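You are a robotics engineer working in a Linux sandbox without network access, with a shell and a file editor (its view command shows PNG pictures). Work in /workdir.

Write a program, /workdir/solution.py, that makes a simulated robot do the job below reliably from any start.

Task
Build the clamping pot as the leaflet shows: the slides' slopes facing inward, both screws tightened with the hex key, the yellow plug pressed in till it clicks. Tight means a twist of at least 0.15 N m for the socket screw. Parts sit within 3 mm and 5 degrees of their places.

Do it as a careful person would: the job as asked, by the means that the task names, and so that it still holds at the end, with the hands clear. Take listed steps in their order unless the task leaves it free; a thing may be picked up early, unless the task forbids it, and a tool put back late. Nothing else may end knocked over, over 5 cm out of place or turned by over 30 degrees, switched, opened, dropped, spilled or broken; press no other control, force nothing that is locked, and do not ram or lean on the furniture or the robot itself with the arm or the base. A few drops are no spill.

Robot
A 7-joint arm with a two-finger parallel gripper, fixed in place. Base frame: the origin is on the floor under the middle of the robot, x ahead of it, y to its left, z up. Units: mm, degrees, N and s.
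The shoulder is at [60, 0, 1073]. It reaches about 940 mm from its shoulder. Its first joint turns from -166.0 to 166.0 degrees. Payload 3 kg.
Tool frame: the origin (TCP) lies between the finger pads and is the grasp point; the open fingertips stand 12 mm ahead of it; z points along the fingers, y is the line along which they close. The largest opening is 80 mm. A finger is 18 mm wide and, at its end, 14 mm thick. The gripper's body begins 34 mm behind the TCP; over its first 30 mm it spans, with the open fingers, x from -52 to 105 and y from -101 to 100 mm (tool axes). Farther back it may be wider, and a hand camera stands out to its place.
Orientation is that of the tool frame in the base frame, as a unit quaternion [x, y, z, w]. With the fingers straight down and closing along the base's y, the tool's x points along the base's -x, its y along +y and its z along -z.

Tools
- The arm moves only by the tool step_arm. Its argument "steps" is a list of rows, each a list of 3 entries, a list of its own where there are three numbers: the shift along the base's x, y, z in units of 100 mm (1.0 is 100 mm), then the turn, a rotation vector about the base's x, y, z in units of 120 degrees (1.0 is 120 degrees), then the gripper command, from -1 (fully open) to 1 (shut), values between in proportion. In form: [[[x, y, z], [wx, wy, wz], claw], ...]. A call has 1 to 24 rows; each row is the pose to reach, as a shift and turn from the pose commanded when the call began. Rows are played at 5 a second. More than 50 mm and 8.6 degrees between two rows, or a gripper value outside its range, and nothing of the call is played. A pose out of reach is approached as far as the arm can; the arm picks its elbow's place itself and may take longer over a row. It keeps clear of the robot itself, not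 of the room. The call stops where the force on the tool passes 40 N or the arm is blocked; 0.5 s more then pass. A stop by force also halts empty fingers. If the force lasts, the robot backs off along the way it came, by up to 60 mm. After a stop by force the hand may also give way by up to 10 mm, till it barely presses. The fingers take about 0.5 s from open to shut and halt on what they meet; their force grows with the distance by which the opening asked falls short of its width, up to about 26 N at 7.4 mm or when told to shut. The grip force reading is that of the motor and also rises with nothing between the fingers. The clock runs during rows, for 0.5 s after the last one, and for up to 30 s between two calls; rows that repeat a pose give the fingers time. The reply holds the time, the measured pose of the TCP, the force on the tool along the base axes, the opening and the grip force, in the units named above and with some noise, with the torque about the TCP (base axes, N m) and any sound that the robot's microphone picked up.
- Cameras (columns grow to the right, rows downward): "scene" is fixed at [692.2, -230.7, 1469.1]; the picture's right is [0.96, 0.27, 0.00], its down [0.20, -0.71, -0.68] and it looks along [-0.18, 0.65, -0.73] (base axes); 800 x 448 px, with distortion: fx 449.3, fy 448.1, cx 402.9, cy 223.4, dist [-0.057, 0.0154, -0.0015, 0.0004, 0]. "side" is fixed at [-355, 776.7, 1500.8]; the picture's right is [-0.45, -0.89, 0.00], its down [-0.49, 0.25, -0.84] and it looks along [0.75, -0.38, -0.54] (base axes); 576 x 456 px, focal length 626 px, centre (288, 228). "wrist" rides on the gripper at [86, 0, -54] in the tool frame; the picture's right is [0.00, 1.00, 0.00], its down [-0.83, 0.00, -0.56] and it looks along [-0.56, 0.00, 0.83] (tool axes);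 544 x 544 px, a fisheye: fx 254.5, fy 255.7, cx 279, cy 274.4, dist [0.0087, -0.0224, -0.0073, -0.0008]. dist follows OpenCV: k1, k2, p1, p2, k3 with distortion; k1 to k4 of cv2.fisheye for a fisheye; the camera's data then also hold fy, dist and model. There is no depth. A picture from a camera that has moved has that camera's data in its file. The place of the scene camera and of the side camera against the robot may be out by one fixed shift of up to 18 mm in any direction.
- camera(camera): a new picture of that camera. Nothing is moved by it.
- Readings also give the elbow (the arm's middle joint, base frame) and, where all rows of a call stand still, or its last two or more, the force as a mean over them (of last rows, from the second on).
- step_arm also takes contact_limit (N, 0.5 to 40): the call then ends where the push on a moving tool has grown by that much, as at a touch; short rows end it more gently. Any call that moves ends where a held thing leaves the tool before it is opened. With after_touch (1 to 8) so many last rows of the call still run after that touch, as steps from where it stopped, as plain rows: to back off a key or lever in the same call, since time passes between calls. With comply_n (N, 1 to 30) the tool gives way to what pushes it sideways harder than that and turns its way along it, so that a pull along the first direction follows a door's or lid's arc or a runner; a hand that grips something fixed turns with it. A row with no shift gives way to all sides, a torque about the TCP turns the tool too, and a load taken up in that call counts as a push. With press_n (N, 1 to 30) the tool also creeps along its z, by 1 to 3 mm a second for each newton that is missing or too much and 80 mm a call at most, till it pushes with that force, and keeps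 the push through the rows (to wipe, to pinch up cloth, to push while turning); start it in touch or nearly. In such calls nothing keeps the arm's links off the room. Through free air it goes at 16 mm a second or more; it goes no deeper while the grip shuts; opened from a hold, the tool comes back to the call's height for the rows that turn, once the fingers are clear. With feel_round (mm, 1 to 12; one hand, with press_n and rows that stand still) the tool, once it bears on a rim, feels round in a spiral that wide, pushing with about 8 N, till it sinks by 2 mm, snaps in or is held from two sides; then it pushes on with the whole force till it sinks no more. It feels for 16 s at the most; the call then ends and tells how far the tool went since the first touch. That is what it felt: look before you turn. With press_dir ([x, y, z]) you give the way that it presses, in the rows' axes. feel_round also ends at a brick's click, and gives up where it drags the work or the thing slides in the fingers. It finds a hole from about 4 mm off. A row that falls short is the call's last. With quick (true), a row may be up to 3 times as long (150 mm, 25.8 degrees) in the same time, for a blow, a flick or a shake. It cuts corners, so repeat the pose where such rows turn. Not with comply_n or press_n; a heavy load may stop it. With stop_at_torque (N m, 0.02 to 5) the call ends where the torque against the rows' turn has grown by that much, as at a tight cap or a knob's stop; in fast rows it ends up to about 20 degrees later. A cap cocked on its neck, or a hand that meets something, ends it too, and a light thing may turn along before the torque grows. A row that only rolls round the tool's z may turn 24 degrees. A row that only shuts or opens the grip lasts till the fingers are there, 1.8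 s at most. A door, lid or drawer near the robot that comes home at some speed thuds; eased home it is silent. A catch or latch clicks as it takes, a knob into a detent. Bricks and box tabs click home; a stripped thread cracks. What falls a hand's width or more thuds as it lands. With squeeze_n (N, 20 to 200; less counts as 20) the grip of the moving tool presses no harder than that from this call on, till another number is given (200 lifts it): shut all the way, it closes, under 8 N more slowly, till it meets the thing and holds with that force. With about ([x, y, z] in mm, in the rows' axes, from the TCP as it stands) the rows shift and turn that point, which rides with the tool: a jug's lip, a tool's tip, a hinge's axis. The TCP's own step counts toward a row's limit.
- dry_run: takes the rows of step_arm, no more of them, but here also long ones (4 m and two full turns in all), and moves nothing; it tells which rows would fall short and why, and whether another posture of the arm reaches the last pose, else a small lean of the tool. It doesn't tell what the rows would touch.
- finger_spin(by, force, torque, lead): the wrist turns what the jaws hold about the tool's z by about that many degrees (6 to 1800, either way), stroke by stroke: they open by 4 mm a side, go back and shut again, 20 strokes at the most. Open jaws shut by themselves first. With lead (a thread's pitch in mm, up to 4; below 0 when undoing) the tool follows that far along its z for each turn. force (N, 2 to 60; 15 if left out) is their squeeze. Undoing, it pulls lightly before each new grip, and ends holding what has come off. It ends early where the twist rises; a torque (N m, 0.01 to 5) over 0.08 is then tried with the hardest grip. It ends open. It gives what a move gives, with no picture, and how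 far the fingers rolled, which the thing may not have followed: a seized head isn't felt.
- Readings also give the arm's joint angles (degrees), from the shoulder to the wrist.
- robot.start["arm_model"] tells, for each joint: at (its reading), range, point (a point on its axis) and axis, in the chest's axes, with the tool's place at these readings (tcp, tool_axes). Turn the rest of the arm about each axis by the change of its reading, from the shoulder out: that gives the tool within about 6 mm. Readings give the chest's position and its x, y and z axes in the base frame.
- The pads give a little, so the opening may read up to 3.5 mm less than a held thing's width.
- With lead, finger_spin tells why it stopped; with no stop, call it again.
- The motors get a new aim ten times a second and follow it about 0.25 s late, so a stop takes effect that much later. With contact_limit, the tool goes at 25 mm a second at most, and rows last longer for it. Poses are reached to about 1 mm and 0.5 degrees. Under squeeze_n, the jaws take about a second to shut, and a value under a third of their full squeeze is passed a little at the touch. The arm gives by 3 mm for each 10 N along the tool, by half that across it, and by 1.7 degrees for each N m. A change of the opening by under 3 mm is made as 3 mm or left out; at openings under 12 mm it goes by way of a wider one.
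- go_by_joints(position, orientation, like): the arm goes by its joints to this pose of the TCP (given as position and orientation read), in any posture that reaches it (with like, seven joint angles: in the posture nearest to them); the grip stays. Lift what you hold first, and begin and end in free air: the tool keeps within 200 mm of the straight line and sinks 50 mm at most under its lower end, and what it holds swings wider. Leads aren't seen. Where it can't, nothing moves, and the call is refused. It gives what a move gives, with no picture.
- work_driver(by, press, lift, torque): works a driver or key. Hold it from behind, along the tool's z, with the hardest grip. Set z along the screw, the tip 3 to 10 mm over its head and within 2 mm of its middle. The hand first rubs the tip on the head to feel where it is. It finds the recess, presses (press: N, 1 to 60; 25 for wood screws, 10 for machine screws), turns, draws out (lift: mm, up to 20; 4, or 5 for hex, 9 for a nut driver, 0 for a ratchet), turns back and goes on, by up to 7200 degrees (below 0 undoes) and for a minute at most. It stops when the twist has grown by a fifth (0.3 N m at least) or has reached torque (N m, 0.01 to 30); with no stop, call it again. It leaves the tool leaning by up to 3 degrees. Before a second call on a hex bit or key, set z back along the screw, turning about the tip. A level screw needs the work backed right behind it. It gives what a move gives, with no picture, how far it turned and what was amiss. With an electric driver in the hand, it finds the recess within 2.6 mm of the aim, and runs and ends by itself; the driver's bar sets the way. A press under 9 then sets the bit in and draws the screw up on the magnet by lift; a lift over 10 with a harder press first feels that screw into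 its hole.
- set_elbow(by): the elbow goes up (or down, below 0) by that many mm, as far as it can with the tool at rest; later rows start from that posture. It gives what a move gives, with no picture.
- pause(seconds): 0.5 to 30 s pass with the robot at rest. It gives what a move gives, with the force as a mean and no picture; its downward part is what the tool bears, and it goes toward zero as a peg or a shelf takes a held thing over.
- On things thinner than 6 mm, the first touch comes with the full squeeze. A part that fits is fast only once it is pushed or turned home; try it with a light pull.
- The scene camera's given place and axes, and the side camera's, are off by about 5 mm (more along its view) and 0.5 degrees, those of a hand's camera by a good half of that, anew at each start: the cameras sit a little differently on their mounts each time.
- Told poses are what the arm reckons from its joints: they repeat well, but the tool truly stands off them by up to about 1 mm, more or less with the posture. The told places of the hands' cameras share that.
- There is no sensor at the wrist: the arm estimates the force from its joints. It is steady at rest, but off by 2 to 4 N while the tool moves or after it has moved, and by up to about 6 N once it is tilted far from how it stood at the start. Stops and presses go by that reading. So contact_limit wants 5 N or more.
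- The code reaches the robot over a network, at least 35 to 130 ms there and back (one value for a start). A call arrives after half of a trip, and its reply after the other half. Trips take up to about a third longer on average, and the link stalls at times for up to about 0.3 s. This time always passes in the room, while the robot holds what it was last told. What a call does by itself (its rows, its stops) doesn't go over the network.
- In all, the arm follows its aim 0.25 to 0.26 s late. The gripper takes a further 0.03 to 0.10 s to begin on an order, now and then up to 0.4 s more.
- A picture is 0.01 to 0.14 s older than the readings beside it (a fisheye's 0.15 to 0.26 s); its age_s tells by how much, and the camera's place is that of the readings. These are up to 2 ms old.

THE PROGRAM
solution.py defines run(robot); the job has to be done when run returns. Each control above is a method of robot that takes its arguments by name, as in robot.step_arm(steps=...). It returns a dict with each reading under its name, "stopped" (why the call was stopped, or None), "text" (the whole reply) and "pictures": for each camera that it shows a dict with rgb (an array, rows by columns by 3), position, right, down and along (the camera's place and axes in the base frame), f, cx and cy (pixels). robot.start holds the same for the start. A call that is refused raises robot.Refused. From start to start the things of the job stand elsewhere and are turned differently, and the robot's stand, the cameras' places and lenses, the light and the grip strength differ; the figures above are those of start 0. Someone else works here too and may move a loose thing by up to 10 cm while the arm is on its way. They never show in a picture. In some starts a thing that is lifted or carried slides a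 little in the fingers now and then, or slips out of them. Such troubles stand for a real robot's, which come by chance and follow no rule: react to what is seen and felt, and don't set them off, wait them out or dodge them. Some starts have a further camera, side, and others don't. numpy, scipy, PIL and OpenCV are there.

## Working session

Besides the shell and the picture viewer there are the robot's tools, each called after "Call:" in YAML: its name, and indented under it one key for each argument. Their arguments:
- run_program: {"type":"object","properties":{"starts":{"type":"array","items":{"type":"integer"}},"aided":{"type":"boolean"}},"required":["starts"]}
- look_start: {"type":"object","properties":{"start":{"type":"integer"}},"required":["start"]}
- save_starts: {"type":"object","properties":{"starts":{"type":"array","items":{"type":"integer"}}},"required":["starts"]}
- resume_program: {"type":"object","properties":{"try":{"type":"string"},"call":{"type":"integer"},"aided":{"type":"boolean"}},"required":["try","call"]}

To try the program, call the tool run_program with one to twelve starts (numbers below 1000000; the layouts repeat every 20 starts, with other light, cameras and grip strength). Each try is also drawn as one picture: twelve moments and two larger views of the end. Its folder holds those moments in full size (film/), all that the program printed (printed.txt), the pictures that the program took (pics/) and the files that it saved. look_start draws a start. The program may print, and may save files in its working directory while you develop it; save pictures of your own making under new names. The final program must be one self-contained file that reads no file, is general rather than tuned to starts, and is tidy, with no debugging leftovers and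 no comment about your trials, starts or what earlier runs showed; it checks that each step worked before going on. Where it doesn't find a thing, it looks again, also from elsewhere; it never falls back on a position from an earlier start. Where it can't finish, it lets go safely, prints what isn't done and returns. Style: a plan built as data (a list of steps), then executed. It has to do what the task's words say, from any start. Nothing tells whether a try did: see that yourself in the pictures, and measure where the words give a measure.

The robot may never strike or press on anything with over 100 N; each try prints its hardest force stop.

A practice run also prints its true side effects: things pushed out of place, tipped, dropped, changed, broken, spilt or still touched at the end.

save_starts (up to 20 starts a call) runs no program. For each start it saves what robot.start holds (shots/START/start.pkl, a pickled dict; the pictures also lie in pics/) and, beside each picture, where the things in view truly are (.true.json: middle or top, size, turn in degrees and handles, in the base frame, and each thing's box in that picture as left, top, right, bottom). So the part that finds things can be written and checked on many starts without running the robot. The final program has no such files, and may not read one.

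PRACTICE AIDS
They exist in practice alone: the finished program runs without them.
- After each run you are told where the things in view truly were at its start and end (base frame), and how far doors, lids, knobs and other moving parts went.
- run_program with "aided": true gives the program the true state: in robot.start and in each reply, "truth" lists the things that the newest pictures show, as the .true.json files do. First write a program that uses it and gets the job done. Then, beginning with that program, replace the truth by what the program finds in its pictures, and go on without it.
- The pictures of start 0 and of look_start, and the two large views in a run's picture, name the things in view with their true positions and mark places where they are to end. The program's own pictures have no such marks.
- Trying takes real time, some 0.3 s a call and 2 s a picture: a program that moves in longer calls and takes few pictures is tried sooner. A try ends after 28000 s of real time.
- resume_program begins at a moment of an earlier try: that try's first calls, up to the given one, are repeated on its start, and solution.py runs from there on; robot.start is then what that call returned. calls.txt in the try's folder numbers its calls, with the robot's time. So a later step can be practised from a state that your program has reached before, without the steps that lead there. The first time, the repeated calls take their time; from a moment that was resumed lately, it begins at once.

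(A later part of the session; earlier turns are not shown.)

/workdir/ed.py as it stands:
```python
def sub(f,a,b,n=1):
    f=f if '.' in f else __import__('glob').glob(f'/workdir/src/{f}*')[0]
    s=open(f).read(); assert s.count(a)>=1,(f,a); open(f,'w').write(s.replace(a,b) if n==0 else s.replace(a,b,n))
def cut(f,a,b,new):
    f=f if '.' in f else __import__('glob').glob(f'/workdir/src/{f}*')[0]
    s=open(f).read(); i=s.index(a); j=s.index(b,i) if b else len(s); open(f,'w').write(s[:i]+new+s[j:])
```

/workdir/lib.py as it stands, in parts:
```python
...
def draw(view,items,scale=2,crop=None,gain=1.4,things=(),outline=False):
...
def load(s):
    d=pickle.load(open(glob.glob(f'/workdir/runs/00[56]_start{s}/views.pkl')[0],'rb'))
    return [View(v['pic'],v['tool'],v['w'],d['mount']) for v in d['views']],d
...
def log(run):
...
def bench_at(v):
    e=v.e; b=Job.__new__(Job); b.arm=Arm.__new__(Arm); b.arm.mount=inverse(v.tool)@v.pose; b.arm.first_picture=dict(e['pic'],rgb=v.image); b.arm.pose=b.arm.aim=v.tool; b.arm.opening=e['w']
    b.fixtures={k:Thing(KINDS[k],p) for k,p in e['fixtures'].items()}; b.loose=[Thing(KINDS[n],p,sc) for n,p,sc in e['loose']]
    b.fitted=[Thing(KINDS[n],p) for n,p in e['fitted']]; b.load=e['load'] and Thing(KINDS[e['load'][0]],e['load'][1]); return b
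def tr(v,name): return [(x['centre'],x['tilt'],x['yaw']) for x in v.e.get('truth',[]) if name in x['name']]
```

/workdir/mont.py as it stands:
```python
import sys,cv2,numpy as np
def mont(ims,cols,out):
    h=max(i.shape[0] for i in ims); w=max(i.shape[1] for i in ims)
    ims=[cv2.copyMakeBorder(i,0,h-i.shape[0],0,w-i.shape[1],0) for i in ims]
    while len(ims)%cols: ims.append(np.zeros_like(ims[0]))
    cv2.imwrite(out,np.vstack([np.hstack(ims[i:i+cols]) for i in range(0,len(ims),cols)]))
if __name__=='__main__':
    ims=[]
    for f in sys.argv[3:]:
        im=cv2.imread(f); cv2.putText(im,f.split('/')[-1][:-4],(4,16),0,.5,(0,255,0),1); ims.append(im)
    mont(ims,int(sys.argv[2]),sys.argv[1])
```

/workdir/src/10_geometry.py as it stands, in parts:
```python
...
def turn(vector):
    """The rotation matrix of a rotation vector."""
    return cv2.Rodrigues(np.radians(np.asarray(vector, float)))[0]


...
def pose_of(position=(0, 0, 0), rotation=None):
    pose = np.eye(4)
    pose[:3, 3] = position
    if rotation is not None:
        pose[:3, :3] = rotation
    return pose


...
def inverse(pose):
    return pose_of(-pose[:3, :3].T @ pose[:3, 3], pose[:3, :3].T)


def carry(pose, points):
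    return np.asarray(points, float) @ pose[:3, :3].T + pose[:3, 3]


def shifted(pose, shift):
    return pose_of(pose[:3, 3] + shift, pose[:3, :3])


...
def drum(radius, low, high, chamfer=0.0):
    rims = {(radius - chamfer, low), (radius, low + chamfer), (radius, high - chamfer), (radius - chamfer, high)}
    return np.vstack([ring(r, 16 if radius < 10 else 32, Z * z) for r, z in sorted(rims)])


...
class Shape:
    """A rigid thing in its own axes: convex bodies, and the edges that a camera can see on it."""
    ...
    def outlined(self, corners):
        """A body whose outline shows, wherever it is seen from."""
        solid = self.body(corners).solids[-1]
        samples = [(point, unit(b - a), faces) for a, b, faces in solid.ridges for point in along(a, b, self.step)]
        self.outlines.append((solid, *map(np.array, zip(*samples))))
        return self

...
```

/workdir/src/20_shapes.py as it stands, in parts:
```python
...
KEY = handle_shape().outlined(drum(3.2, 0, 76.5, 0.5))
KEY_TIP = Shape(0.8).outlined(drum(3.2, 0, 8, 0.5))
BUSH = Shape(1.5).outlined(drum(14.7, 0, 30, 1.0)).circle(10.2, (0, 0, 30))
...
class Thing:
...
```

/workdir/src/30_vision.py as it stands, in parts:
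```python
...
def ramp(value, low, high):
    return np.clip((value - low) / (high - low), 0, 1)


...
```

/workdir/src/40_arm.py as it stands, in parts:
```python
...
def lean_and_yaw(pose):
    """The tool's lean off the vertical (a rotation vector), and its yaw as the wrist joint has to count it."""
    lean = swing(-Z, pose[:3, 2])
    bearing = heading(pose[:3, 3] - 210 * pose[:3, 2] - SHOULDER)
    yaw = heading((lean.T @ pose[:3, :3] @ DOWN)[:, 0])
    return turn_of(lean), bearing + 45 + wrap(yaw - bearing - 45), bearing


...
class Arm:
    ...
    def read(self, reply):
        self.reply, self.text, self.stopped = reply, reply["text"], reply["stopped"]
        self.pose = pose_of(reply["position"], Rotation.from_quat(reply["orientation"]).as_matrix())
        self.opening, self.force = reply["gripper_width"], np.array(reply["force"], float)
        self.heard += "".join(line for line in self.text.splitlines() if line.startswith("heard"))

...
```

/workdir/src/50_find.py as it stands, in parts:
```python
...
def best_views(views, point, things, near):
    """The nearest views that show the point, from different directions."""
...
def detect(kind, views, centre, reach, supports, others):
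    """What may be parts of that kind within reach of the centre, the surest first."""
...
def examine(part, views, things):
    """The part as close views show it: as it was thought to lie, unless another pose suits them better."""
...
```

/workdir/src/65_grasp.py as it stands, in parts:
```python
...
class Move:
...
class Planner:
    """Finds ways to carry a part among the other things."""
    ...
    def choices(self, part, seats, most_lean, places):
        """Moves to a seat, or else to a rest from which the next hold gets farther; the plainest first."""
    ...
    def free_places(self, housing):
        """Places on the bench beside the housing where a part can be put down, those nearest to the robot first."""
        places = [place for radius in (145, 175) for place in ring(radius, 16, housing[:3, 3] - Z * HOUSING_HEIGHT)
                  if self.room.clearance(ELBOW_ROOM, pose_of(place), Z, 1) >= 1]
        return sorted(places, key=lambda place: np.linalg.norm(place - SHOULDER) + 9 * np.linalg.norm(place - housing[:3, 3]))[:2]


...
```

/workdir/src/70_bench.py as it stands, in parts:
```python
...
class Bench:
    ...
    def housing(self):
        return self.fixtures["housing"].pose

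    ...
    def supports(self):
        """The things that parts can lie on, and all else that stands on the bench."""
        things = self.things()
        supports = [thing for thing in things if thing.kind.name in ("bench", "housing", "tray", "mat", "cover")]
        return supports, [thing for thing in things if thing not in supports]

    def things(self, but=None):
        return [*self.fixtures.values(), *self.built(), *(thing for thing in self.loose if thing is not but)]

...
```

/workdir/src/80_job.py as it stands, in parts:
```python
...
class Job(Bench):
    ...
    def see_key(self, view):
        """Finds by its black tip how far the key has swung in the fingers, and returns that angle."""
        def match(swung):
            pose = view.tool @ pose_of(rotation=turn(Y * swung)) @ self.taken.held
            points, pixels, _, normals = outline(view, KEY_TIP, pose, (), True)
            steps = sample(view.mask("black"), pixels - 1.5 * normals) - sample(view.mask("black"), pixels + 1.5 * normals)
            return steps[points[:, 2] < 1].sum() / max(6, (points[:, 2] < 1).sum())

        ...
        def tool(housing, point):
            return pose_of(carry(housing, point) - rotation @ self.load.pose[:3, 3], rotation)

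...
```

```bash
cd /workdir && cat src/80_job.py
```

```text
# ---------------------------------------------------------------- building the pot

@dataclass
class Fitting:
    """Where the parts of one kind go, and how they get there."""
    kind: Kind
    seats: list             # their poses in the housing's axes
    lead: list              # the offsets from the seat (outward, up) that they pass; at the last one they are let go
    most_lean: float        # of the tool as it brings them
    slack: float            # how far short of each offset they may stop
    feel: float = 3.0       # how far round they are felt into their hole if they stop sooner


HEAD_TOP, TIGHT_TIP, PLUG_TOP = 32.0, 25.5, 43.5        # above the housing: a loose screw, the key in a tight one, the plug


def outward(seat):
    return level(heading(seat[:3, 3]))


def stands(part):
    return part.pose[2, 2] > 0.95


class Job(Bench):
    """The steps of the job."""

    def __init__(self, robot):
        super().__init__(robot)
        self.upset = False      # whether the hand has yet to be freed after a mishap
        self.taken = None       # the move by which the load was taken
        self.width = None       # the opening as the fingers closed on it
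        self.tight = []
        self.key_turn, self.key_out = None, False
        self.clicked = False

    # ------------------------------------------------------------ taking and letting go

    def choose(self, kind, moves_of):
        """A part of that kind that is really there, and a move for it that the arm can make."""
        def urgency(part):
            return np.linalg.norm((part.middle - self.housing[:3, 3])[:2]) > 80, self.doubt(part), part.rest

        for listed in sorted((thing for thing in self.loose if thing.kind is kind), key=urgency):
            self.loose.remove(listed)
            part = self.confirm(listed)
            if part.score < POSSIBLE:
                self.letdowns.append(listed)
                break
            self.loose.insert(0, part)
            moves = iter(moves_of(part))
            tried = list(itertools.islice(moves, 2 * self.doubt(part)))
            for move in itertools.chain(itertools.islice(moves, 12), tried):
                end = move.goal @ inverse(move.held)
                if self.arm.reaches(shifted(move.tool, move.way[-1]), move.tool, shifted(end, 40 * Z), end):
                    return part, move
            self.letdowns.append(part)
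        self.known = False
        raise Mishap(f"no {kind.name} could be taken")

    def take(self, part, move):
        def fail(reason):
            self.letdowns.append(part)
            raise Mishap(f"{reason} the {part.kind.name}")

        arm = self.arm
        arm.grip(move.opening)
        self.travel(shifted(move.tool, move.way[-1]))
        seen = settle(part.kind, part.pose, [arm.look()], self.things(part), (0.7, 0.7, 0.1, 0.1, 0.1, 1))
        if seen.score < 0.2 and not self.doubt(part):
            self.known = False
            fail("the camera lost sight of")
        tool = shifted(move.tool, (seen.middle - part.middle).clip(-1.5, 1.5) * (seen.score > POSSIBLE))
        way = [shifted(tool, shift) for shift in move.way]
        if not arm.creep(*way[-2::-1], tool):
            if np.linalg.norm(arm.pose[:3, 3] - tool[:3, 3]) > 2.5:
                arm.move(*(pose for pose in way if pose[2, 3] > arm.pose[2, 3]), step=15)
                fail("the fingers met something beside")
            arm.move(shifted(arm.pose, 0.6 * Z))
        arm.grip(0)
        if abs(arm.opening + 1 - move.width) > 2.5:
            self.known = arm.opening > 3
            arm.grip(move.opening)
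            arm.move(*way, step=15)
            fail("the fingers did not close on")
        self.loose.remove(part)
        self.taken = replace(move, tool=tool, held=shifted(move.held, carry(inverse(arm.pose), tool[:3, 3]) * (1, 0, 1)))
        self.load, self.width, self.searches, arm.heard = Thing(part.kind, self.taken.held), arm.opening, 0, ""
        arm.move(*way, step=15)
        self.check_grip()

    def holding(self):
        return self.load is not None and self.arm.opening > self.width - 3 and "left the tool" not in self.arm.text

    def check_grip(self):
        if not self.holding():
            raise Mishap(f"the {self.load.kind.name} slipped out")

    def lead_in(self, poses, slack, feel):
        """Creeps through the poses with the load, going on from wherever it touches. Returns whether it came to the last."""
        arm = self.arm
        arm.move(poses[0], step=8, settle=2)
        offset = (poses[0] - arm.pose)[:3, 3].clip(-1, 1) * (np.linalg.norm(arm.force) < 6)
        for pose in poses[1:]:
            self.check_grip()
            arm.creep(shifted(pose, offset))
            if feel and self.holding() and arm.pose[2, 3] > pose[2, 3] + slack:
                arm.play([arm.aim] * 4, press_n=9, feel_round=feel, press_dir=[0, 0, -1])
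            self.check_grip()
            if arm.pose[2, 3] > pose[2, 3] + slack:
                return False
            if arm.stopped:
                offset = (arm.pose - pose)[:3, 3] * (1, 1, 0)
        return True

    def let_go(self):
        """Opens the fingers a little and draws them up. Returns the part as it was when they opened."""
        arm = self.arm
        part, self.load = Thing(self.load.kind, arm.pose @ self.load.pose), None
        arm.grip(self.width + 1 + RELEASE)
        arm.move(shifted(arm.aim, 45 * Z), step=15)
        return part

    def put_back(self):
        """Returns the load to where it was taken."""
        move, is_key = self.taken, self.load.kind is KINDS["key"]
        self.travel(shifted(move.tool, move.way[-1]))
        if is_key:
            self.see_key(self.arm.look())
        tool = move.tool @ move.held @ inverse(self.load.pose)
        if not self.lead_in([shifted(tool, shift) for shift in (*move.way[::-1], 0.5 * Z)], 20 if is_key else 4, 5) and is_key:
            raise Mishap("the key did not go into its holder")
        part = self.let_go()
        self.loose.insert(0, part)
        self.key_out &= not (is_key and stands(part))

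    def recover(self):
        """Gets the hand into the open, and puts back what it still holds."""
        arm, dropped = self.arm, self.load and not self.holding()
        arm.move(shifted(arm.aim, Z * max(10, BENCH_GUESS + 110 - arm.aim[2, 3])), step=15)
        if dropped or self.load and not self.holding():
            self.load, self.known = None, False
        if self.load:
            self.put_back()
            self.letdowns.append(self.loose[0])
        self.upset = False

    def withdraw(self):
        """Leaves whatever is still in the fingers on what is under it, and lifts the hand clear."""
        arm = self.arm
        if self.holding():
            arm.creep(shifted(arm.aim, Z * (BENCH_GUESS - arm.aim[2, 3])))
            self.let_go()
        arm.move(shifted(arm.aim, Z * max(0, BENCH_GUESS + 250 - arm.aim[2, 3])))

    # ------------------------------------------------------------ fitting parts

    def see_pot(self, view):
        """The housing's pose as the view shows it, which takes out the error of the arm's present posture."""
        shape = COVER if self.count(KINDS["cover"]) else HOUSING
        hiders = [thing for thing in self.built() if thing.shape is not COVER] + [Thing(self.load.kind, view.tool @ self.load.pose)]
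        for spread, windows in (((1, 1, 0.5, 0.1, 0.1, 0.4), (3, 2, 1.5)), ((5, 5, 0.5, 0.1, 0.1, 3), (12, 8, 5, 3, 2, 1.5))):
            pose, agree = fit(shape, self.housing, [view], spread, windows, hiders)
            if agree > 0.35:
                if np.linalg.norm(change_between(self.housing, pose)) > 2:
                    self.fixtures["housing"].pose = pose
                return pose
        self.known = False
        raise Mishap("the pot is not where it stood")

    def bring(self, fitting, seats):
        """Brings a part into one of the seats and returns that seat, or puts it down where it can be held better."""
        kind, drop = fitting.kind, fitting.lead[-1][1] * Z

        def moves_of(part):
            planner = Planner(self.things(part))
            goals = [shifted(self.housing @ seat, drop) for seat in seats]
            return planner.choices(part, goals, fitting.most_lean, planner.free_places(self.housing))

        def path(housing):
            return [housing @ shifted(seat, away * outward(seat) + up * Z) @ inverse(self.load.pose) for away, up in fitting.lead]

        part, move = self.choose(kind, moves_of)
        self.take(part, move)
        if move.settled is not None:
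            tool = move.goal @ inverse(self.load.pose)
            self.travel(shifted(tool, 25 * Z))
            self.lead_in([shifted(tool, 12 * Z), tool], np.inf, 0)
            self.let_go()
            self.loose.insert(0, Thing(kind, move.settled))
            return None
        seat = inverse(self.housing) @ shifted(move.goal, -drop)
        self.travel(shifted(path(self.housing)[0], 8 * Z))
        self.check_grip()
        view = self.arm.look()
        if kind is KINDS["key"]:
            self.see_key(view)
        if not self.lead_in(path(self.housing if kind is KINDS["key"] else self.see_pot(view)), fitting.slack, fitting.feel):
            raise Mishap(f"the {kind.name} did not go in")
        self.let_go()
        return seat

    def fit_part(self, fitting):
        """Fits one part, and looks whether it is in its seat."""
        kind = fitting.kind
        seats = [seat for seat in fitting.seats if not any(alike(Thing(kind, seat), part, 5, 180) for part in self.fitted if part.kind is kind)]
        if (seat := self.bring(fitting, seats)) is None:
            return
        meant, self.known = Thing(kind, self.housing @ seat), False
        views = self.look_closely(meant)
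        seen = examine(settle(kind, meant.pose, views, self.things(), (1.5, 1.5, 1.5, 4, 4, 4)), views, self.things())
        self.known = seen.score > 0.15
        if not self.known or not alike(seen, meant, 2.8, 8):
            self.loose.insert(0, seen)
            raise Mishap(f"the {kind.name} is not in its seat")
        self.fitted.append(Thing(kind, seat))

    # ------------------------------------------------------------ the key and the plug

    def take_key(self):
        """Takes the key by its handle, from straight above. A key that lies is only stood in its holder."""
        def moves_of(key):
            tools = [pose_of(carry(key.pose, KEY_GRIP * Z), tool_turn(heading(key.pose[:, 0]) + flip)) for flip in (0, 180)]
            held = pose_of(KEY_GRIP * Z, DOWN)
            return [Move(tool, [(KEY_DEPTH + 20) * Z], 40, 18.5, held, tool @ held) for tool in sorted(tools, key=strain) if stands(key)]

        kind, self.key_out = KINDS["key"], True
        if any(thing.kind is kind and not stands(thing) for thing in self.loose):
            seats = [inverse(self.housing) @ self.fixtures["tray"].pose @ nest for nest in kind.nests[::4]]
            seat = self.bring(KEY_IN, seats)
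            self.loose += [] if seat is None else [Thing(kind, self.housing @ seat)]
            return
        self.take(*self.choose(kind, moves_of))
        if self.key_turn is None:
            self.key_turn = self.taken.tool[:3, :3]
        self.taken.tool = pose_of(self.taken.tool[:3, 3], self.key_turn)

    def see_key(self, view):
        """Finds by its black tip how far the key has swung in the fingers, and returns that angle."""
        def match(swung):
            pose = view.tool @ pose_of(rotation=turn(Y * swung)) @ self.taken.held
            points, pixels, _, normals = outline(view, KEY_TIP, pose, (), True)
            steps = sample(view.mask("black"), pixels - 1.5 * normals) - sample(view.mask("black"), pixels + 1.5 * normals)
            return steps[points[:, 2] < 1].sum() / max(6, (points[:, 2] < 1).sum())

        swung = max(np.arange(-12, 12.1, 0.2), key=match)
        swung *= match(swung) > 0.2
        self.load = Thing(self.load.kind, pose_of(rotation=turn(Y * swung)) @ self.taken.held)
        return swung

    def set_key(self, hole):
        """Brings the key's tip a little over a screw's head. It is checked first, with the cover behind it."""
        def tool(housing, point):
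            return pose_of(carry(housing, point) - rotation @ self.load.pose[:3, 3], rotation)

        yaw = heading(carry(self.housing, (*hole, 0)) - SHOULDER) + 45
        rotation, ahead = tool_turn(yaw), level(yaw - heading(self.housing[:, 0]))
        spot_of_cover = min((46 * level(angle) for angle in range(0, 360, 90)), key=lambda at: np.linalg.norm((at - 20 * ahead)[:2] - hole))
        self.travel(tool(self.housing, spot_of_cover - 20 * ahead + (COVER_DISC + 35) * Z))
        self.check_grip()
        view = self.arm.look()
        if abs(self.see_key(view)) > 1.8:
            raise Mishap("the key has swung in the fingers")
        above = tool(self.see_pot(view), (*hole, HEAD_TOP + 6))
        self.arm.move(shifted(above, 10 * Z), above, step=6, settle=2)
        self.check_grip()

    def tighten(self):
        """Tightens one screw, once the key is in the hand."""
        if not self.load:
            return self.take_key()
        arm, hole, misses = self.arm, SCREW_HOLES[len(self.tight)], 0
        for _ in range(8):
            self.set_key(hole)
            arm.read(arm.robot.work_driver(by=3600, press=10, lift=5, torque=0.6))
            arm.lose_aim()
            tip, why = carry(inverse(self.housing) @ arm.pose, self.load.pose[:3, 3])[2], arm.stopped or ""
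            self.check_grip()
            arm.move(shifted(arm.aim, Z * max(4, HEAD_TOP + 10 - tip)), step=5)
            if ("twist" in why or "torque" in why) and tip < TIGHT_TIP:
                return self.tight.append(hole)
            misses = misses + 1 if why else 0
            if misses == 3:
                break
        raise Mishap("the key did not get the screw tight")

    def return_key(self):
        if self.load:
            self.put_back()
        else:
            self.take_key()

    def press_plug(self):
        arm, centre = self.arm, self.housing[:3, 3]
        tool = pose_of(centre + Z * (PLUG_TOP + 12), tool_turn(heading(centre - SHOULDER)))
        arm.grip(16)
        self.travel(shifted(tool, 12 * Z))
        arm.creep(shifted(tool, Z))
        for force in (24, 30):
            arm.play([arm.aim] * 12, press_n=force)
            self.clicked = "snap" in arm.heard or "click" in arm.heard
            if self.clicked:
                break
        arm.move(shifted(arm.aim, 30 * Z), step=10, settle=2)
        if not self.clicked:
            raise Mishap("the plug did not click")
```

```bash
cd /workdir && cat devrun.py lib.py ed.py build.sh evalplan.py evalstock.py
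```

```text
# dev wrapper: logs pictures and key numbers; solution.py = exec of this file
exec(open('/workdir/lib.py').read())
LOG=[]; EV=[]; _run=run; T0=time.time(); J=[None]
def P(*a): print(f'[{J[0].arm.reply["t"]:.0f} #{len(LOG)}]',*a,flush=True)
def r1(x): return np.round(x,1).tolist()
TR=[]
def tru(t):
    c=[x for x in TR if t.kind.name in x['name']]
    return min(c,key=lambda x:np.linalg.norm(x['centre']-t.middle)) if c else None
def _look(a):
    r=a.robot.camera(camera='wrist'); p=r['pictures']['wrist']; j=J[0]
    fr=sys._getframe(1); names=[]
    while fr and len(names)<5: names.append(fr.f_code.co_name); fr=fr.f_back
    q={k:v for k,v in p.items() if k!='rgb'}; q['jpg']=cv2.imencode('.png',p['rgb'])[1]
    TR[:]=r.get('truth') or []
    if j.load and TR:
        t=Thing(j.load.kind,a.pose@j.load.pose); x=tru(t)
        if x: P('  held',t.kind.name,'true-believed(tool)',r1((np.array(x['centre'])-t.middle)@a.pose[:3,:3]),'tilt',x['tilt'],'%.0f'%angle_between(t.pose[:3,2],Z),'w',a.opening)
    LOG.append(dict(truth=list(TR),pic=q,tool=a.pose,w=a.opening,tag='/'.join(names),load=j.load and (j.load.kind.name,j.load.pose),
        fixtures={k:t.pose for k,t in j.fixtures.items()},loose=[(t.kind.name,t.pose,t.score) for t in j.loose],fitted=[(t.kind.name,t.pose) for t in j.fitted]))
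    return View(p,a.pose,a.opening,a.mount)
Arm.look=_look
def wrap_(cls,name,after):
    f=getattr(cls,name)
    def g(self,*a,**k):
        r=f(self,*a,**k); after(self,r,*a); return r
    setattr(cls,name,g)
_init=Bench.__init__
def init(self,robot): _init(self,robot); J[0]=self
Bench.__init__=init
def inH(p): return carry(inverse(J[0].housing),p)
def tl(p): return '%.0f/%.0f'%(np.degrees(np.arcsin(p[2,0])),np.degrees(np.arcsin(p[2,1])))
wrap_(Bench,'survey',lambda j,r:P('survey',list(j.fixtures)[2:],' '.join(f'{t.kind.name[:3]}{t.rest}:{t.score*100:.0f}' for t in j.loose)))
wrap_(Bench,'confirm',lambda j,r,p:P('confirm',p.kind.name,r1(p.middle),r and (r.rest,'%.2f'%r.score,r1(r.middle-p.middle),'lean %.0f'%angle_between(r.pose[:3,2],Z),tru(r) and r1(tru(r)['centre']-r.middle))))
wrap_(Job,'choose',lambda j,r,*a:P('move',tl(r[1].tool),'->',tl(r[1].goal@inverse(r[1].held)),'w',r[1].width,r1(r[1].opening),'cost %.1f'%r[1].cost,'stage' if r[1].settled is not None else '', 'ways',len(r[1].way)))
wrap_(Job,'take',lambda j,r,p,m:P('took w',j.width,j.arm.opening,r1(j.load.pose[:3,3]-m.held[:3,3])))
wrap_(Job,'see_load',lambda j,r,v:P('  load',r1(j.load.pose[:3,3])))
_settle=settle
def settle(kind,pose,views,things,spread=FLAT,axes=None):
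    r=_settle(kind,pose,views,things,spread,axes); fr=sys._getframe(1); n=fr.f_code.co_name
    if n=='<genexpr>': n=fr.f_back.f_back.f_code.co_name+'*'
    if n in('take','see_load','inspect') or n in('see_load*',) and not SEEN.get(len(LOG)):
        if n=='see_load*': SEEN[len(LOG)]=1
        c=change_between(pose,r.pose); c[:3]=r.middle-carry(pose,kind.middle); R=axes if axes is not None else J[0].arm.pose[:3,:3] if n=='take' else J[0].housing[:3,:3]
        P('  ',n,kind.name,'%.2f'%r.score,r1(c[:3]@R),np.round(c[3:]@R).tolist())
    return r
SEEN={}
_fit=fit
def fit(shape,pose,views,*a,**k):
    r=_fit(shape,pose,views,*a,**k); n=sys._getframe(1).f_code.co_name
    if n in('see_pot','key_over'): P('  ',n,'%.2f'%r[1],r1(change_between(pose,r[0])))
    return r
_read=Arm.read
def read(a,reply):
    _read(a,reply)
    if 'turned' in a.text: open('driver.txt','a').write(a.text+'\n----\n')
    if J[0] and sys._getframe(1).f_code.co_name=='raise_elbow': P('  elbow',reply['joint angles'])
    elif J[0] and (a.stopped or re.search('heard|out of reach|turned',a.text)):
        j=J[0]; P('  STOP',(a.stopped or '')[:75],'|',' '.join(l[:90] for l in a.text.split('\n') if re.search('heard|out of reach|turned|first touch|amiss|recess|slip',l)),'F',r1(a.force),'w',a.opening,'at',r1(inH((a.pose@j.load.pose if j.load else a.pose)[:3,3])) if j.fixtures else '')
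Arm.read=read
_let=Job.let_go
def let_go(j):
    p=j.arm.pose@j.load.pose; P('let go at',r1(inH(p[:3,3])),'F',r1(j.arm.force)); return _let(j)
Job.let_go=let_go
PLAN[0]=(PLAN[0][0],Job.survey)
def run(robot):
    try: _run(robot)
    finally:
        P('END cpu %.0f wall %.0f'%(time.process_time(),time.time()-T0))
        pickle.dump(dict(views=LOG,mount=J[0].arm.mount),open('log.pkl','wb'))
import re,copy,glob,pickle,json,sys,time
for _f in sorted(glob.glob('/workdir/src/*.py')): exec(compile(open(_f).read(),_f,'exec'))
np.set_printoptions(precision=2,suppress=True,linewidth=200)
sys.path.insert(0,'/workdir')
from mont import mont
def draw(view,items,scale=2,crop=None,gain=1.4,things=(),outline=False):
    im=cv2.resize(np.clip(view.image[...,::-1]*gain,0,255).astype(np.uint8),None,fx=scale,fy=scale,interpolation=cv2.INTER_CUBIC)
    for shape,pose in items:
        P,_=shape.edges_from(carry(inverse(pose),view.eye),outline)
        P=carry(pose,P)
        P=P[view.shows(P,things)]
        for u in (view.project(P)+.5)*scale-.5: cv2.circle(im,(int(round(u[0])),int(round(u[1]))),1 if scale>1.2 else 0,(255,0,255),-1)
    if crop is not None:
        c=(view.project(np.array(crop[0],float))*scale).astype(int); r=int(crop[1]*scale)
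        im=cv2.copyMakeBorder(im,r,r,r,r,0)[max(c[1],0):c[1]+2*r,max(c[0],0):c[0]+2*r]
    return np.ascontiguousarray(im)
TRUTHS={int(k):v for k,v in json.load(open('/workdir/truths.json')).items()}
def true(s,name): return [t for t in TRUTHS[s%20] if name in t['name']]
def load(s):
    d=pickle.load(open(glob.glob(f'/workdir/runs/00[56]_start{s}/views.pkl')[0],'rb'))
    return [View(v['pic'],v['tool'],v['w'],d['mount']) for v in d['views']],d
def runviews(run):
    d=pickle.load(open(glob.glob(f'/workdir/runs/{run}*/views.pkl')[0],'rb'))
    V=[View(v['pic'],v['tool'],v['w'],d['mount']) for v in d['views']]
    for v,e in zip(V,d['views']): v.tag=e['tag']
    return V,d
def tcpcrop(v,size=320,r=95,items=(),z=8): return cv2.resize(draw(v,items,scale=4,crop=(carry(v.tool,Z*z),r),gain=1.4),(size,size),interpolation=cv2.INTER_AREA)
def survey(s):
    d=pickle.load(open(glob.glob(f'/workdir/runs/01[56]_start{s%20+20}/views.pkl')[0],'rb'))
    V=[View(v['pic'],v['tool'],v['w'],d['mount']) for v in d['views']]
    return V,{k:Thing(KINDS[k],p) for k,p in d['fixtures'].items()}
def dataset(run):
    d=pickle.load(open(glob.glob(f'/workdir/runs/{run}/views.pkl')[0],'rb'))
    V=[View(v['pic'],v['tool'],v['w'],d['mount']) for v in d['views']]
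    for v,e in zip(V,d['views']): v.tag=e['tag']
    b=Bench.__new__(Bench); b.arm=Arm.__new__(Arm); b.arm.mount=d['mount']; b.fitted=[]; b.load=None
    b.fixtures={k:Thing(KINDS[k],p) for k,p in d['fixtures'].items()}; b.views=[v for v in V[1:] if v.tag=='scan']
    b.loose=[Thing(KINDS[n],p,sc) for n,p,sc in d.get('loose',[])]
    return b,V
def log(run):
    d=pickle.load(open(glob.glob(f'/workdir/runs/{run}/log.pkl')[0],'rb')); files=sorted(glob.glob(f'/workdir/runs/{run}/pics/*_wrist.png'),key=lambda f:int(f.split('/')[-1].split('_')[0]))[1:]
    class L(list):
        def __getitem__(s,i):
            if isinstance(i,slice): return [s[k] for k in range(*i.indices(len(s)))]
            e=list.__getitem__(s,i)
            if 'view' not in e:
                p=dict(e['pic'],rgb=cv2.imdecode(e['pic']['jpg'],1) if 'jpg' in e['pic'] else cv2.imread(files[i])[...,::-1].copy()); v=View(p,e['tool'],e['w'],d['mount']); v.e=e; v.tag=e['tag']; e['view']=v
            return e['view']
    V=L(d['views']); V.raw=d['views']; return V
def bench_at(v):
    e=v.e; b=Job.__new__(Job); b.arm=Arm.__new__(Arm); b.arm.mount=inverse(v.tool)@v.pose; b.arm.first_picture=dict(e['pic'],rgb=v.image); b.arm.pose=b.arm.aim=v.tool; b.arm.opening=e['w']
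    b.fixtures={k:Thing(KINDS[k],p) for k,p in e['fixtures'].items()}; b.loose=[Thing(KINDS[n],p,sc) for n,p,sc in e['loose']]
    b.fitted=[Thing(KINDS[n],p) for n,p in e['fitted']]; b.load=e['load'] and Thing(KINDS[e['load'][0]],e['load'][1]); return b
def tr(v,name): return [(x['centre'],x['tilt'],x['yaw']) for x in v.e.get('truth',[]) if name in x['name']]
def sub(f,a,b,n=1):
    f=f if '.' in f else __import__('glob').glob(f'/workdir/src/{f}*')[0]
    s=open(f).read(); assert s.count(a)>=1,(f,a); open(f,'w').write(s.replace(a,b) if n==0 else s.replace(a,b,n))
def cut(f,a,b,new):
    f=f if '.' in f else __import__('glob').glob(f'/workdir/src/{f}*')[0]
    s=open(f).read(); i=s.index(a); j=s.index(b,i) if b else len(s); open(f,'w').write(s[:i]+new+s[j:])
#!/bin/sh
cat /workdir/src/*.py > /workdir/solution.py
exec(open('/workdir/dims.py').read())
import os
from multiprocessing import Pool
cv2.setNumThreads(1)
def stock(s):
    f=f'/workdir/cache/stock{s}.pkl'
    if not os.path.exists(f):
        V,F=survey(s); sup=list(F.values()); others=[]
        for n in ['cover','key','plug','bush','slide','spring','screw']:
            found=detect(KINDS[n],V,F['housing'].pose[:3,3],400,sup,others)
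            T=true(s,n)
            others+=[t for t in found if not T or n=='key' or min(np.linalg.norm(np.array(u['centre'])-t.middle) for u in T)<8][:KINDS[n].count]
        for t in true(s,'pin'): others.append(Thing(KINDS['pin'],upright(np.array(t['centre'])-15*Z,heading(F['tray'].pose[:,0]))))
        pickle.dump(({k:t.pose for k,t in F.items()},[(t.kind.name,t.pose) for t in others]),open(f,'wb'))
    F,L=pickle.load(open(f,'rb'))
    return {k:Thing(KINDS[k],p) for k,p in F.items()},[Thing(KINDS[n],p) for n,p in L]
FIT={s[2].kind.name:s[2] for s in PLAN if len(s)>2}
SEATS={n:[shifted(p,f.lead[-1][1]*Z) for p in f.seats] for n,f in FIT.items()}
def desc(m):
    a,b=m.tool,m.goal@inverse(m.held)
    t=lambda p:np.degrees(np.arcsin(p[2,0]))
    return f"{t(a):.0f}/{t(b):.0f}"+('w%d'%m.width if m.width in(22,33) else '')+('s%.0f'%((m.opening-m.width)%6*4) if (m.opening-m.width)%6>.1 else '')+('n' if m.opening-m.width<8 else '')+('A' if len(m.way)>1 else '')
def one(s):
    F,L=stock(s); H=F['housing'].pose; fitted=[]; out=[]; t0=time.time()
    for n,seats in SEATS.items():
        k=KINDS[n]; free=[H@p for p in seats]; o=[]
        for part in sorted([t for t in L if t.kind is k],key=lambda t:-t.rest if n!='screw' else t.pose[2,2]):
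            L.remove(part); P=Planner([*F.values(),*fitted,*L]); txt=''
            places=P.free_places(H)
            for hop in range(5):
                m=next(P.choices(part,free,FIT[n].most_lean,places),None)
                if not m: txt+='FAIL'+str(part.rest)+str(carry(inverse(H),part.middle).round()); break
                if m.settled is None:
                    txt+=desc(m); g=min(free,key=lambda g:np.linalg.norm(carry(g,k.middle)-carry(m.goal,k.middle))); free=[x for x in free if x is not g]; fitted.append(Thing(k,g)); break
                new=Thing(k,m.settled); txt+=f'r{part.rest}>{new.rest}:'+desc(m)+' '; part=new
            else: txt+='LOOP'
            o.append(txt)
        o=[x for x in o if x.replace('-','').replace('1/','0/')!='0/0']
        if any(x!='0/0' and x!='-0/0' and x!='0/-0' and x!='-0/-0' for x in o): out.append(n[:3]+' '+', '.join(o))
    return f'{s} {time.time()-t0:.0f}s '+' | '.join(out).replace('-0','0')
if __name__=='__main__':
  os.makedirs('/workdir/cache',exist_ok=True)
  S=[int(x) for x in sys.argv[1].split(',')] if sys.argv[1]!='all' else range(20)
  with Pool(2) as p:
    for l in p.imap(one,S): print(l,flush=True)
exec(open('/workdir/lib.py').read())
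from multiprocessing import Pool
cv2.setNumThreads(1)
names=sys.argv[2].split(',') if len(sys.argv)>2 else TALL_PARTS+SMALL_PARTS
def first_survey(run):
    if run.startswith('017'):
        b,V=dataset(run); return b.fixtures,b.views,b.loose
    V=log(run); n=next(i for i,e in enumerate(V.raw) if 'survey' not in e['tag'] and 'scan' not in e['tag'] and 'calibrate' not in e['tag'] and 'find_housing' not in e['tag'] or 'confirm' in e['tag'])
    b=bench_at(V[n]); return b.fixtures,V[1:n],b.loose
def one(run):
    s=int(run.split('start')[1]); F,V,L=first_survey(run); lines=[]; t0=time.time()
    sup=[t for k,t in F.items() if k in('bench','housing','tray','mat')]; others=[t for t in F.values() if t not in sup]
    for t in L:
        if t.kind.name not in names: (sup if t.kind.name=='cover' else others).append(t)
    for n in names:
        k=KINDS[n]; f=detect(k,V,F['housing'].pose[:3,3],420,sup,others); T=true(s,n if n!='key' else 'hex')[:k.count]; out=[]; hit=set()
        for th in f[:k.count+2]:
            e=[np.linalg.norm(np.array(t['centre'])-th.middle) for t in T]; ok=not e or min(e)<8
            if e and ok: hit.add(np.argmin(e))
            out.append(f'{th.score*100:.0f}'+('' if ok else f'X{th.rest}'))
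        lines.append(n[:3]+' '+' '.join(out)+' MISS'*(len(T)-len(hit))); (sup if n=='cover' else others).extend(f[:k.count])
    return f'{s} {len(V)}v {time.time()-t0:.0f}s '+' | '.join(lines)
if __name__=='__main__':
  runs=sorted(d.split('/')[-1] for p in sys.argv[1].split(',') for d in glob.glob(f'/workdir/runs/{p}*') if glob.glob(d+'/*.pkl'))
  with Pool(2) as p:
    for l in p.imap(one,runs): print(l,flush=True)
```

```bash
cd /workdir && python - <<'E'
exec(open('ed.py').read())
sub('evalplan.py',"FIT={s[2].kind.name:s[2] for s in PLAN if len(s)>2}","FIT={f.kind.name:f for f in (BUSH_IN,SLIDES_IN,SPRINGS_IN,PINS_IN,COVER_ON,SCREWS_IN,PLUG_IN)}")
E
cat dims.py | head -20; (time python evalplan.py all) 2>&1 | cut -c1-260
```

```text
exec(open('/workdir/lib.py').read())
def tune(make,params,pose,views,spread,steps=(1,0.5,0.25),free=None,colour=None):
    params=dict(params)
    def sc(p,pose): return fit(make(**p),pose,views,spread,(3,2,1.5),colour=colour)
    pose,_=fit(make(**params),pose,views,spread,(6,5,3,2,1.5),colour=colour); pose,best=sc(params,pose)
    for st in steps:
        for rep in range(2):
            for k in free or params:
                for d in (st,-st):
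                    while True:
                        p=dict(params); p[k]+=d; q,a=sc(p,pose)
                        if a>best+1e-3: params,pose,best=p,q,a
                        else: break
    print(params,round(best,3),pose[:3,3],round(heading(pose[:,0]),1)); return params,pose
def near(V,c,n=6): return sorted([v for v in V if v.shows(c[None])[0] and np.linalg.norm(v.project(c)-v.centre)<230],key=lambda v:np.linalg.norm(v.eye-c))[:n]
def crop(v,items,c,size,n=320):
    r=size*255/np.linalg.norm(v.eye-c); return cv2.resize(draw(v,items,scale=n/2/r,crop=(c,r),gain=1.5),(n,n))
0 28s scr r0>0:0/0w33 -32/50, -10/-10
1 57s sli r3>0:-10/50w22 0/0, r2>0:31/-30w22 0/0 | spr r0>0:0/0 -10/-10 | scr r0>0:-3/-2n -32/50, r0>0:0/0w33s7 52/-30 | plu 41/40
2 35s sli r2>2:-10/5w22 r2>1:-20/40 r1>0:-30/30 0/0 | spr r0>0:0/0 0/0 | scr -10/-10 | plu 31/30
3 51s sli r5>4:-14/30s7 r4>1:30/-30 r1>0:30/-30 0/0, r4>1:-19/40 r1>0:30/-30 0/0 | scr r0>0:1/2 42/-40, r0>0:0/0w33 52/-30 | plu 30/30s7
4 23s sli -10/-10s14 | spr r0>0:-20/-5 0/0 | pin -20/-20 | cov -10/-10 | scr -10/-10 | plu 30/30
5 25s sli 10/10 | scr 35/-50, r0>0:5/0 -32/50 | plu 30/30s7
6 52s spr r0>0:0/0 0/0 | pin -10/-10 | scr r0>0:-6/10w33s17 52/-30 | plu 41/40
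7 27s sli r3>0:-10/50w22 0/0, r2>0:-31/30w22 0/0 | scr 43/-40 | plu 30/30
8 53s bus -2/0 | sli r3>0:-20/40w22n 0/0 | spr r0>0:-15/0 0/0 | cov -10/-10 | scr r0>0:0/0w33s11 32/-50, -10/-10 | plu 30/30
9 20s scr 44/-40 | plu 40/40
10 34s sli r1>0:30/-30 0/0 | scr r0>0:5/2s8 32/-50, r0>0:4/10n -32/50 | plu 41/40
11 22s sli r3>0:39/-20w22 0/0, r2>0:49/-10w22 0/0 | pin 10/10 | scr -10/-10 | plu 40/40
12 37s sli r5>4:-15/30 r4>1:30/-30 r1>0:30/-30 0/0 | scr r0>0:0/0w33s11 -32/50, -10/-10A | plu 40/40
13 25s sli r2>2:-10/5w22n r2>1:50/-10 r1>0:-10/50 0/0 | pin -10/-10 | scr r0>0:0/0w33 52/-30 | plu 40/40
14 17s sli r3>0:30/-30w22n 0/0, r3>0:41/-20w22 0/0 | scr -10/-10 | plu 40/40
15 33s sli 0/0s14 | spr r0>0:-20/-5 0/0 | scr r0>0:-10/5w33s7A 42/-40 | plu 30/30
16 13s sli -10/-10 | spr r0>0:-5/-5 0/0 | scr -10/-10
17 34s sli r1>0:31/-30 0/0, 0/0n | scr r0>0:-20/-5w33s7 52/-30 | plu 40/40
18 42s sli -10/-10 | spr r0>0:-10/5 0/0 | pin -10/-10 | scr r0>0:0/0w33s11 32/-50, r0>0:-2/-2s17 -32/50
19 31s sli r3>0:38/-20w22s16 0/0, r2>0:28/-30w22s16 0/0, 10/10 | spr r0>0:0/0 0/0 | scr r0>0:-4/-2 -32/50 | plu 30/30

real	5m36.085s
user	10m54.003s
sys	0m0.385s
```

```bash
cd /workdir && cat > /tmp/t1.py <<'E'
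exec(open('/workdir/lib.py').read())
V=log('019_start60')
ims=[]
for i,e in enumerate(V.raw):
    if e['load'] and e['load'][0]=='key':
        v=V[i]; b=bench_at(v); b.taken=Move(None,None,0,0,pose_of(KEY_GRIP*Z,DOWN)); 
        s=b.see_key(v); print(i,e['tag'],'%.1f'%s, b.load.pose[:3,3].round(1), e['load'][1][:3,3].round(1))
        ims.append(cv2.resize(draw(v,[(KEY_TIP,v.tool@b.load.pose)],scale=6,crop=(carry(v.tool@b.load.pose,Z*10),30),gain=1.5,outline=True),(240,240)))
cv2.imwrite('/tmp/a.png',np.vstack([np.hstack((ims+[0*ims[0]]*10)[k:k+5]) for k in (0,5)]))
E
python /tmp/t1.py
```

```text
193 key_over/tighten/work/persist/tighten_screws 9.8 [16.5  0.  95.6] [ 0.5  0.  97. ]
194 key_over/tighten/work/persist/tighten_screws 10.6 [17.8  0.  95.3] [ 1.5 -0.  96.9]
195 key_over/tighten/work/persist/tighten_screws 11.0 [18.5  0.  95.2] [ 1.5 -0.  96.9]
196 key_over/tighten/work/persist/tighten_screws 10.0 [16.8  0.  95.5] [ 0.3 -0.3 96.8]
197 key_over/tighten/work/persist/tighten_screws 9.6 [16.2  0.  95.6] [-0.  -0.4 96.7]
198 key_over/tighten/work/persist/tighten_screws 9.8 [16.5  0.  95.6] [ 0.5 -0.3 96.7]
199 key_over/tighten/work/persist/tighten_screws 9.6 [16.2  0.  95.6] [ 0.9 -0.2 96.6]
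200 key_over/tighten/work/persist/tighten_screws 0.6 [ 1.  0. 97.] [ 0.9 -0.2 96.6]
```

View /tmp/a.png

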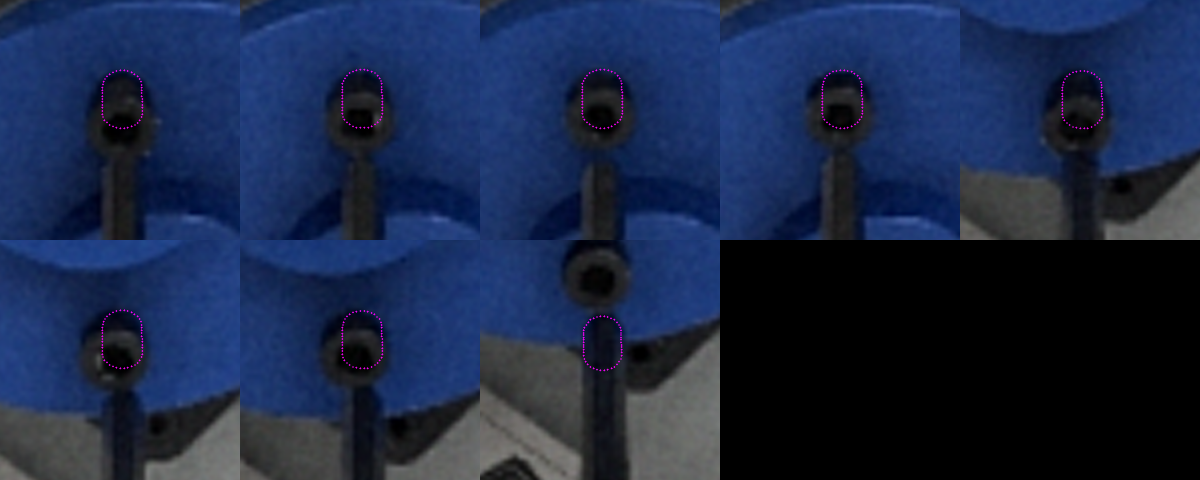

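```bash
cd /workdir && python - <<'E'
exec(open('ed.py').read())
sub('20',"KEY_TIP = Shape(0.8).outlined(drum(3.2, 0, 8, 0.5))","KEY_TIP = Shape(0.8).outlined(drum(3.2, 0, 24, 0.5))")
sub('80',"""            return steps[points[:, 2] < 1].sum() / max(6, (points[:, 2] < 1).sum())
""","""            stretches = [steps[(points[:, 2] >= low) & (points[:, 2] < low + span)] for low, span in ((-1, 2), (2, 6), (8, 6), (14, 6))]
            return np.prod([np.clip(stretch.sum() / max(6, len(stretch)), 0.01, 1) for stretch in stretches]) ** 0.25
""")
sub('/tmp/t1.py',"b.load.pose[:3,3].round(1),","b.load.pose[:3,3].round(1),")
E
python /tmp/t1.py
cat > /tmp/t2.py <<'E'
exec(open('/workdir/lib.py').read())
V=log('019_start65')
for i,e in enumerate(V.raw):
    if i>180 and (i==181 or e['tag']!=V.raw[i-1]['tag']): print(i,e['tag'],e['load'] and e['load'][0],[n for n,_,_ in e['loose']])
E
python /tmp/t2.py
```

```text
193 key_over/tighten/work/persist/tighten_screws -7.8 [-13.2   0.   96.1] [ 0.5  0.  97. ]
194 key_over/tighten/work/persist/tighten_screws -6.2 [-10.5   0.   96.4] [ 1.5 -0.  96.9]
195 key_over/tighten/work/persist/tighten_screws -3.4 [-5.8  0.  96.8] [ 1.5 -0.  96.9]
196 key_over/tighten/work/persist/tighten_screws -6.6 [-11.1   0.   96.4] [ 0.3 -0.3 96.8]
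197 key_over/tighten/work/persist/tighten_screws -9.0 [-15.2   0.   95.8] [-0.  -0.4 96.7]
198 key_over/tighten/work/persist/tighten_screws -10.2 [-17.2   0.   95.5] [ 0.5 -0.3 96.7]
199 key_over/tighten/work/persist/tighten_screws -9.6 [-16.2   0.   95.6] [ 0.9 -0.2 96.6]
200 key_over/tighten/work/persist/tighten_screws -7.8 [-13.2   0.   96.1] [ 0.9 -0.2 96.6]
181 look_from/look_at/look_closely/confirm/g None ['key', 'plug']
183 take/g/work/persist/tighten_screws None ['key', 'plug']
184 look_from/look_at/look_closely/confirm/g None ['key', 'plug']
187 look_from/look_at/scan/survey/g None ['plug']
```

View /tmp/a.png

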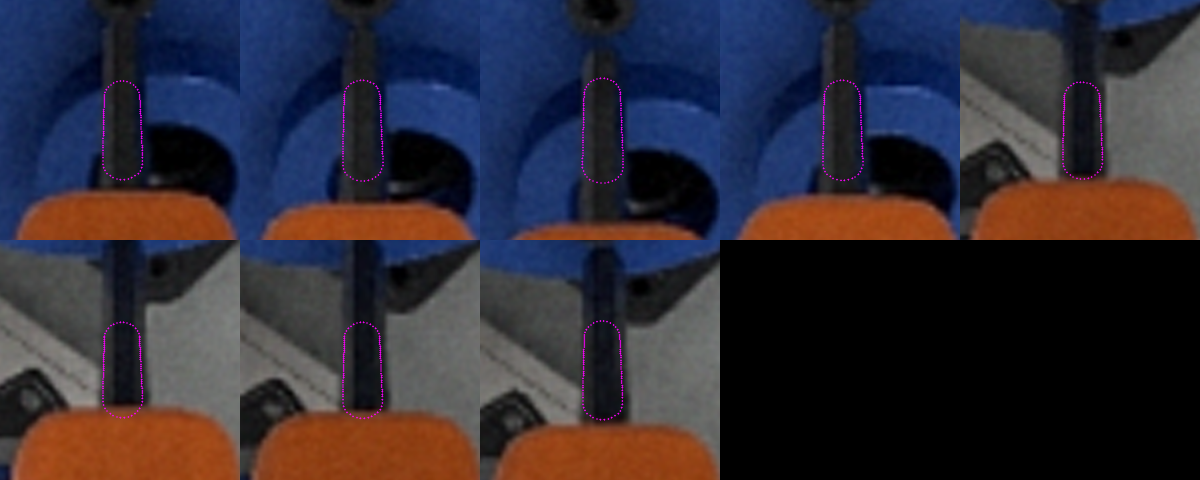

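```bash
cd /workdir && python - <<'E'
exec(open('ed.py').read())
sub('20',"drum(3.2, 0, 24, 0.5))","drum(3.2, 0, 20, 0.5))")
cut('80',"            stretches = [steps","        self.load = Thing(self.load.kind, pose_of(rotation=turn(Y * swung))","""            end, *sides = (steps[abs(points[:, 2] - height) < half] for height, half in ((0, 1), (5, 3), (13, 5)))
            return end.sum() / max(6, len(end)) * min(ramp(side.sum() / max(6, len(side)), 0.05, 0.25) for side in sides)

        swung = max(np.arange(-12, 12.1, 0.2), key=match)
        swung *= match(swung) > 0.15
""")
E
python /tmp/t1.py
cat > /tmp/t2.py <<'E'
exec(open('/workdir/lib.py').read())
V=log('019_start65')
print(len(V), tr(V[190],'hex'),tr(V[200],'key'))
b=bench_at(V[190]); b.views=V[187:215]
t0=time.time()
f=detect(KINDS['key'],b.views,b.housing[:3,3],420,*b.supports())
print([(t.middle,t.score,t.rest,t.pose[:3,2]) for t in f],time.time()-t0)
k=f[0]
vs=best_views(V[187:274],k.middle,b.things(),400)
k2=examine(k,vs,b.things()); print(k2.middle,k2.score,k2.pose[:3,2],time.time()-t0)
cv2.imwrite('/tmp/a.png',np.vstack([np.hstack([cv2.resize(draw(v,[(KEY,t.pose)],scale=2,crop=(carry(t.pose,60*Z),130)),(300,300)) for v in vs]) for t in (k,k2)]))
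pl=Planner(b.things()); seats=[shifted(b.fixtures['tray'].pose@n,18*Z) for n in KINDS['key'].nests[::4]]
m=next(pl.choices(k2,seats,55,pl.free_places(b.housing)),None)
print(m and (lean_and_yaw(m.tool),lean_and_yaw(m.goal@inverse(m.held)),m.settled,m.held,m.cost),time.time()-t0)
E
python /tmp/t2.py
```

```text
193 key_over/tighten/work/persist/tighten_screws 10.2 [17.2  0.  95.5] [ 0.5  0.  97. ]
194 key_over/tighten/work/persist/tighten_screws 10.8 [18.2  0.  95.3] [ 1.5 -0.  96.9]
195 key_over/tighten/work/persist/tighten_screws 0.4 [ 0.7  0.  97. ] [ 1.5 -0.  96.9]
196 key_over/tighten/work/persist/tighten_screws 6.4 [10.8  0.  96.4] [ 0.3 -0.3 96.8]
197 key_over/tighten/work/persist/tighten_screws 9.8 [16.5  0.  95.6] [-0.  -0.4 96.7]
198 key_over/tighten/work/persist/tighten_screws 10.2 [17.2  0.  95.5] [ 0.5 -0.3 96.7]
199 key_over/tighten/work/persist/tighten_screws 9.8 [16.5  0.  95.6] [ 0.9 -0.2 96.6]
200 key_over/tighten/work/persist/tighten_screws 10.8 [18.2  0.  95.3] [ 0.9 -0.2 96.6]
274 [] []
[(array([446.43, 359.39, 750.96]), np.float64(0.3911049589564083), 0, array([-0.34,  0.94,  0.08]))] 0.9241712093353271
[446.13 360.49 755.  ] 0.6496059387132395 [-0.33  0.84 -0.43] 2.6660425662994385
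((array([-14.61,  -5.43,   0.  ]), np.float64(111.06344312106938), np.float64(44.98771810014939)), (array([ 9.5, -9.5,  0. ]), np.float64(44.9999999999948), np.float64(62.333335801740965)), array([[  0.71,   0.04,   0.71, 268.24],
       [ -0.71,   0.04,   0.71, 395.29],
       [  0.  ,  -1.  ,   0.06, 742.85],
       [  0.  ,   0.  ,   0.  ,   1.  ]]), array([[ 0.  , -0.17, -0.98, 47.27],
       [ 1.  ,  0.  ,  0.  ,  0.  ],
       [ 0.  , -0.98,  0.17,  0.66],
       [ 0.  ,  0.  ,  0.  ,  1.  ]]), np.float64(1.2054720479816443)) 4.268160343170166
```

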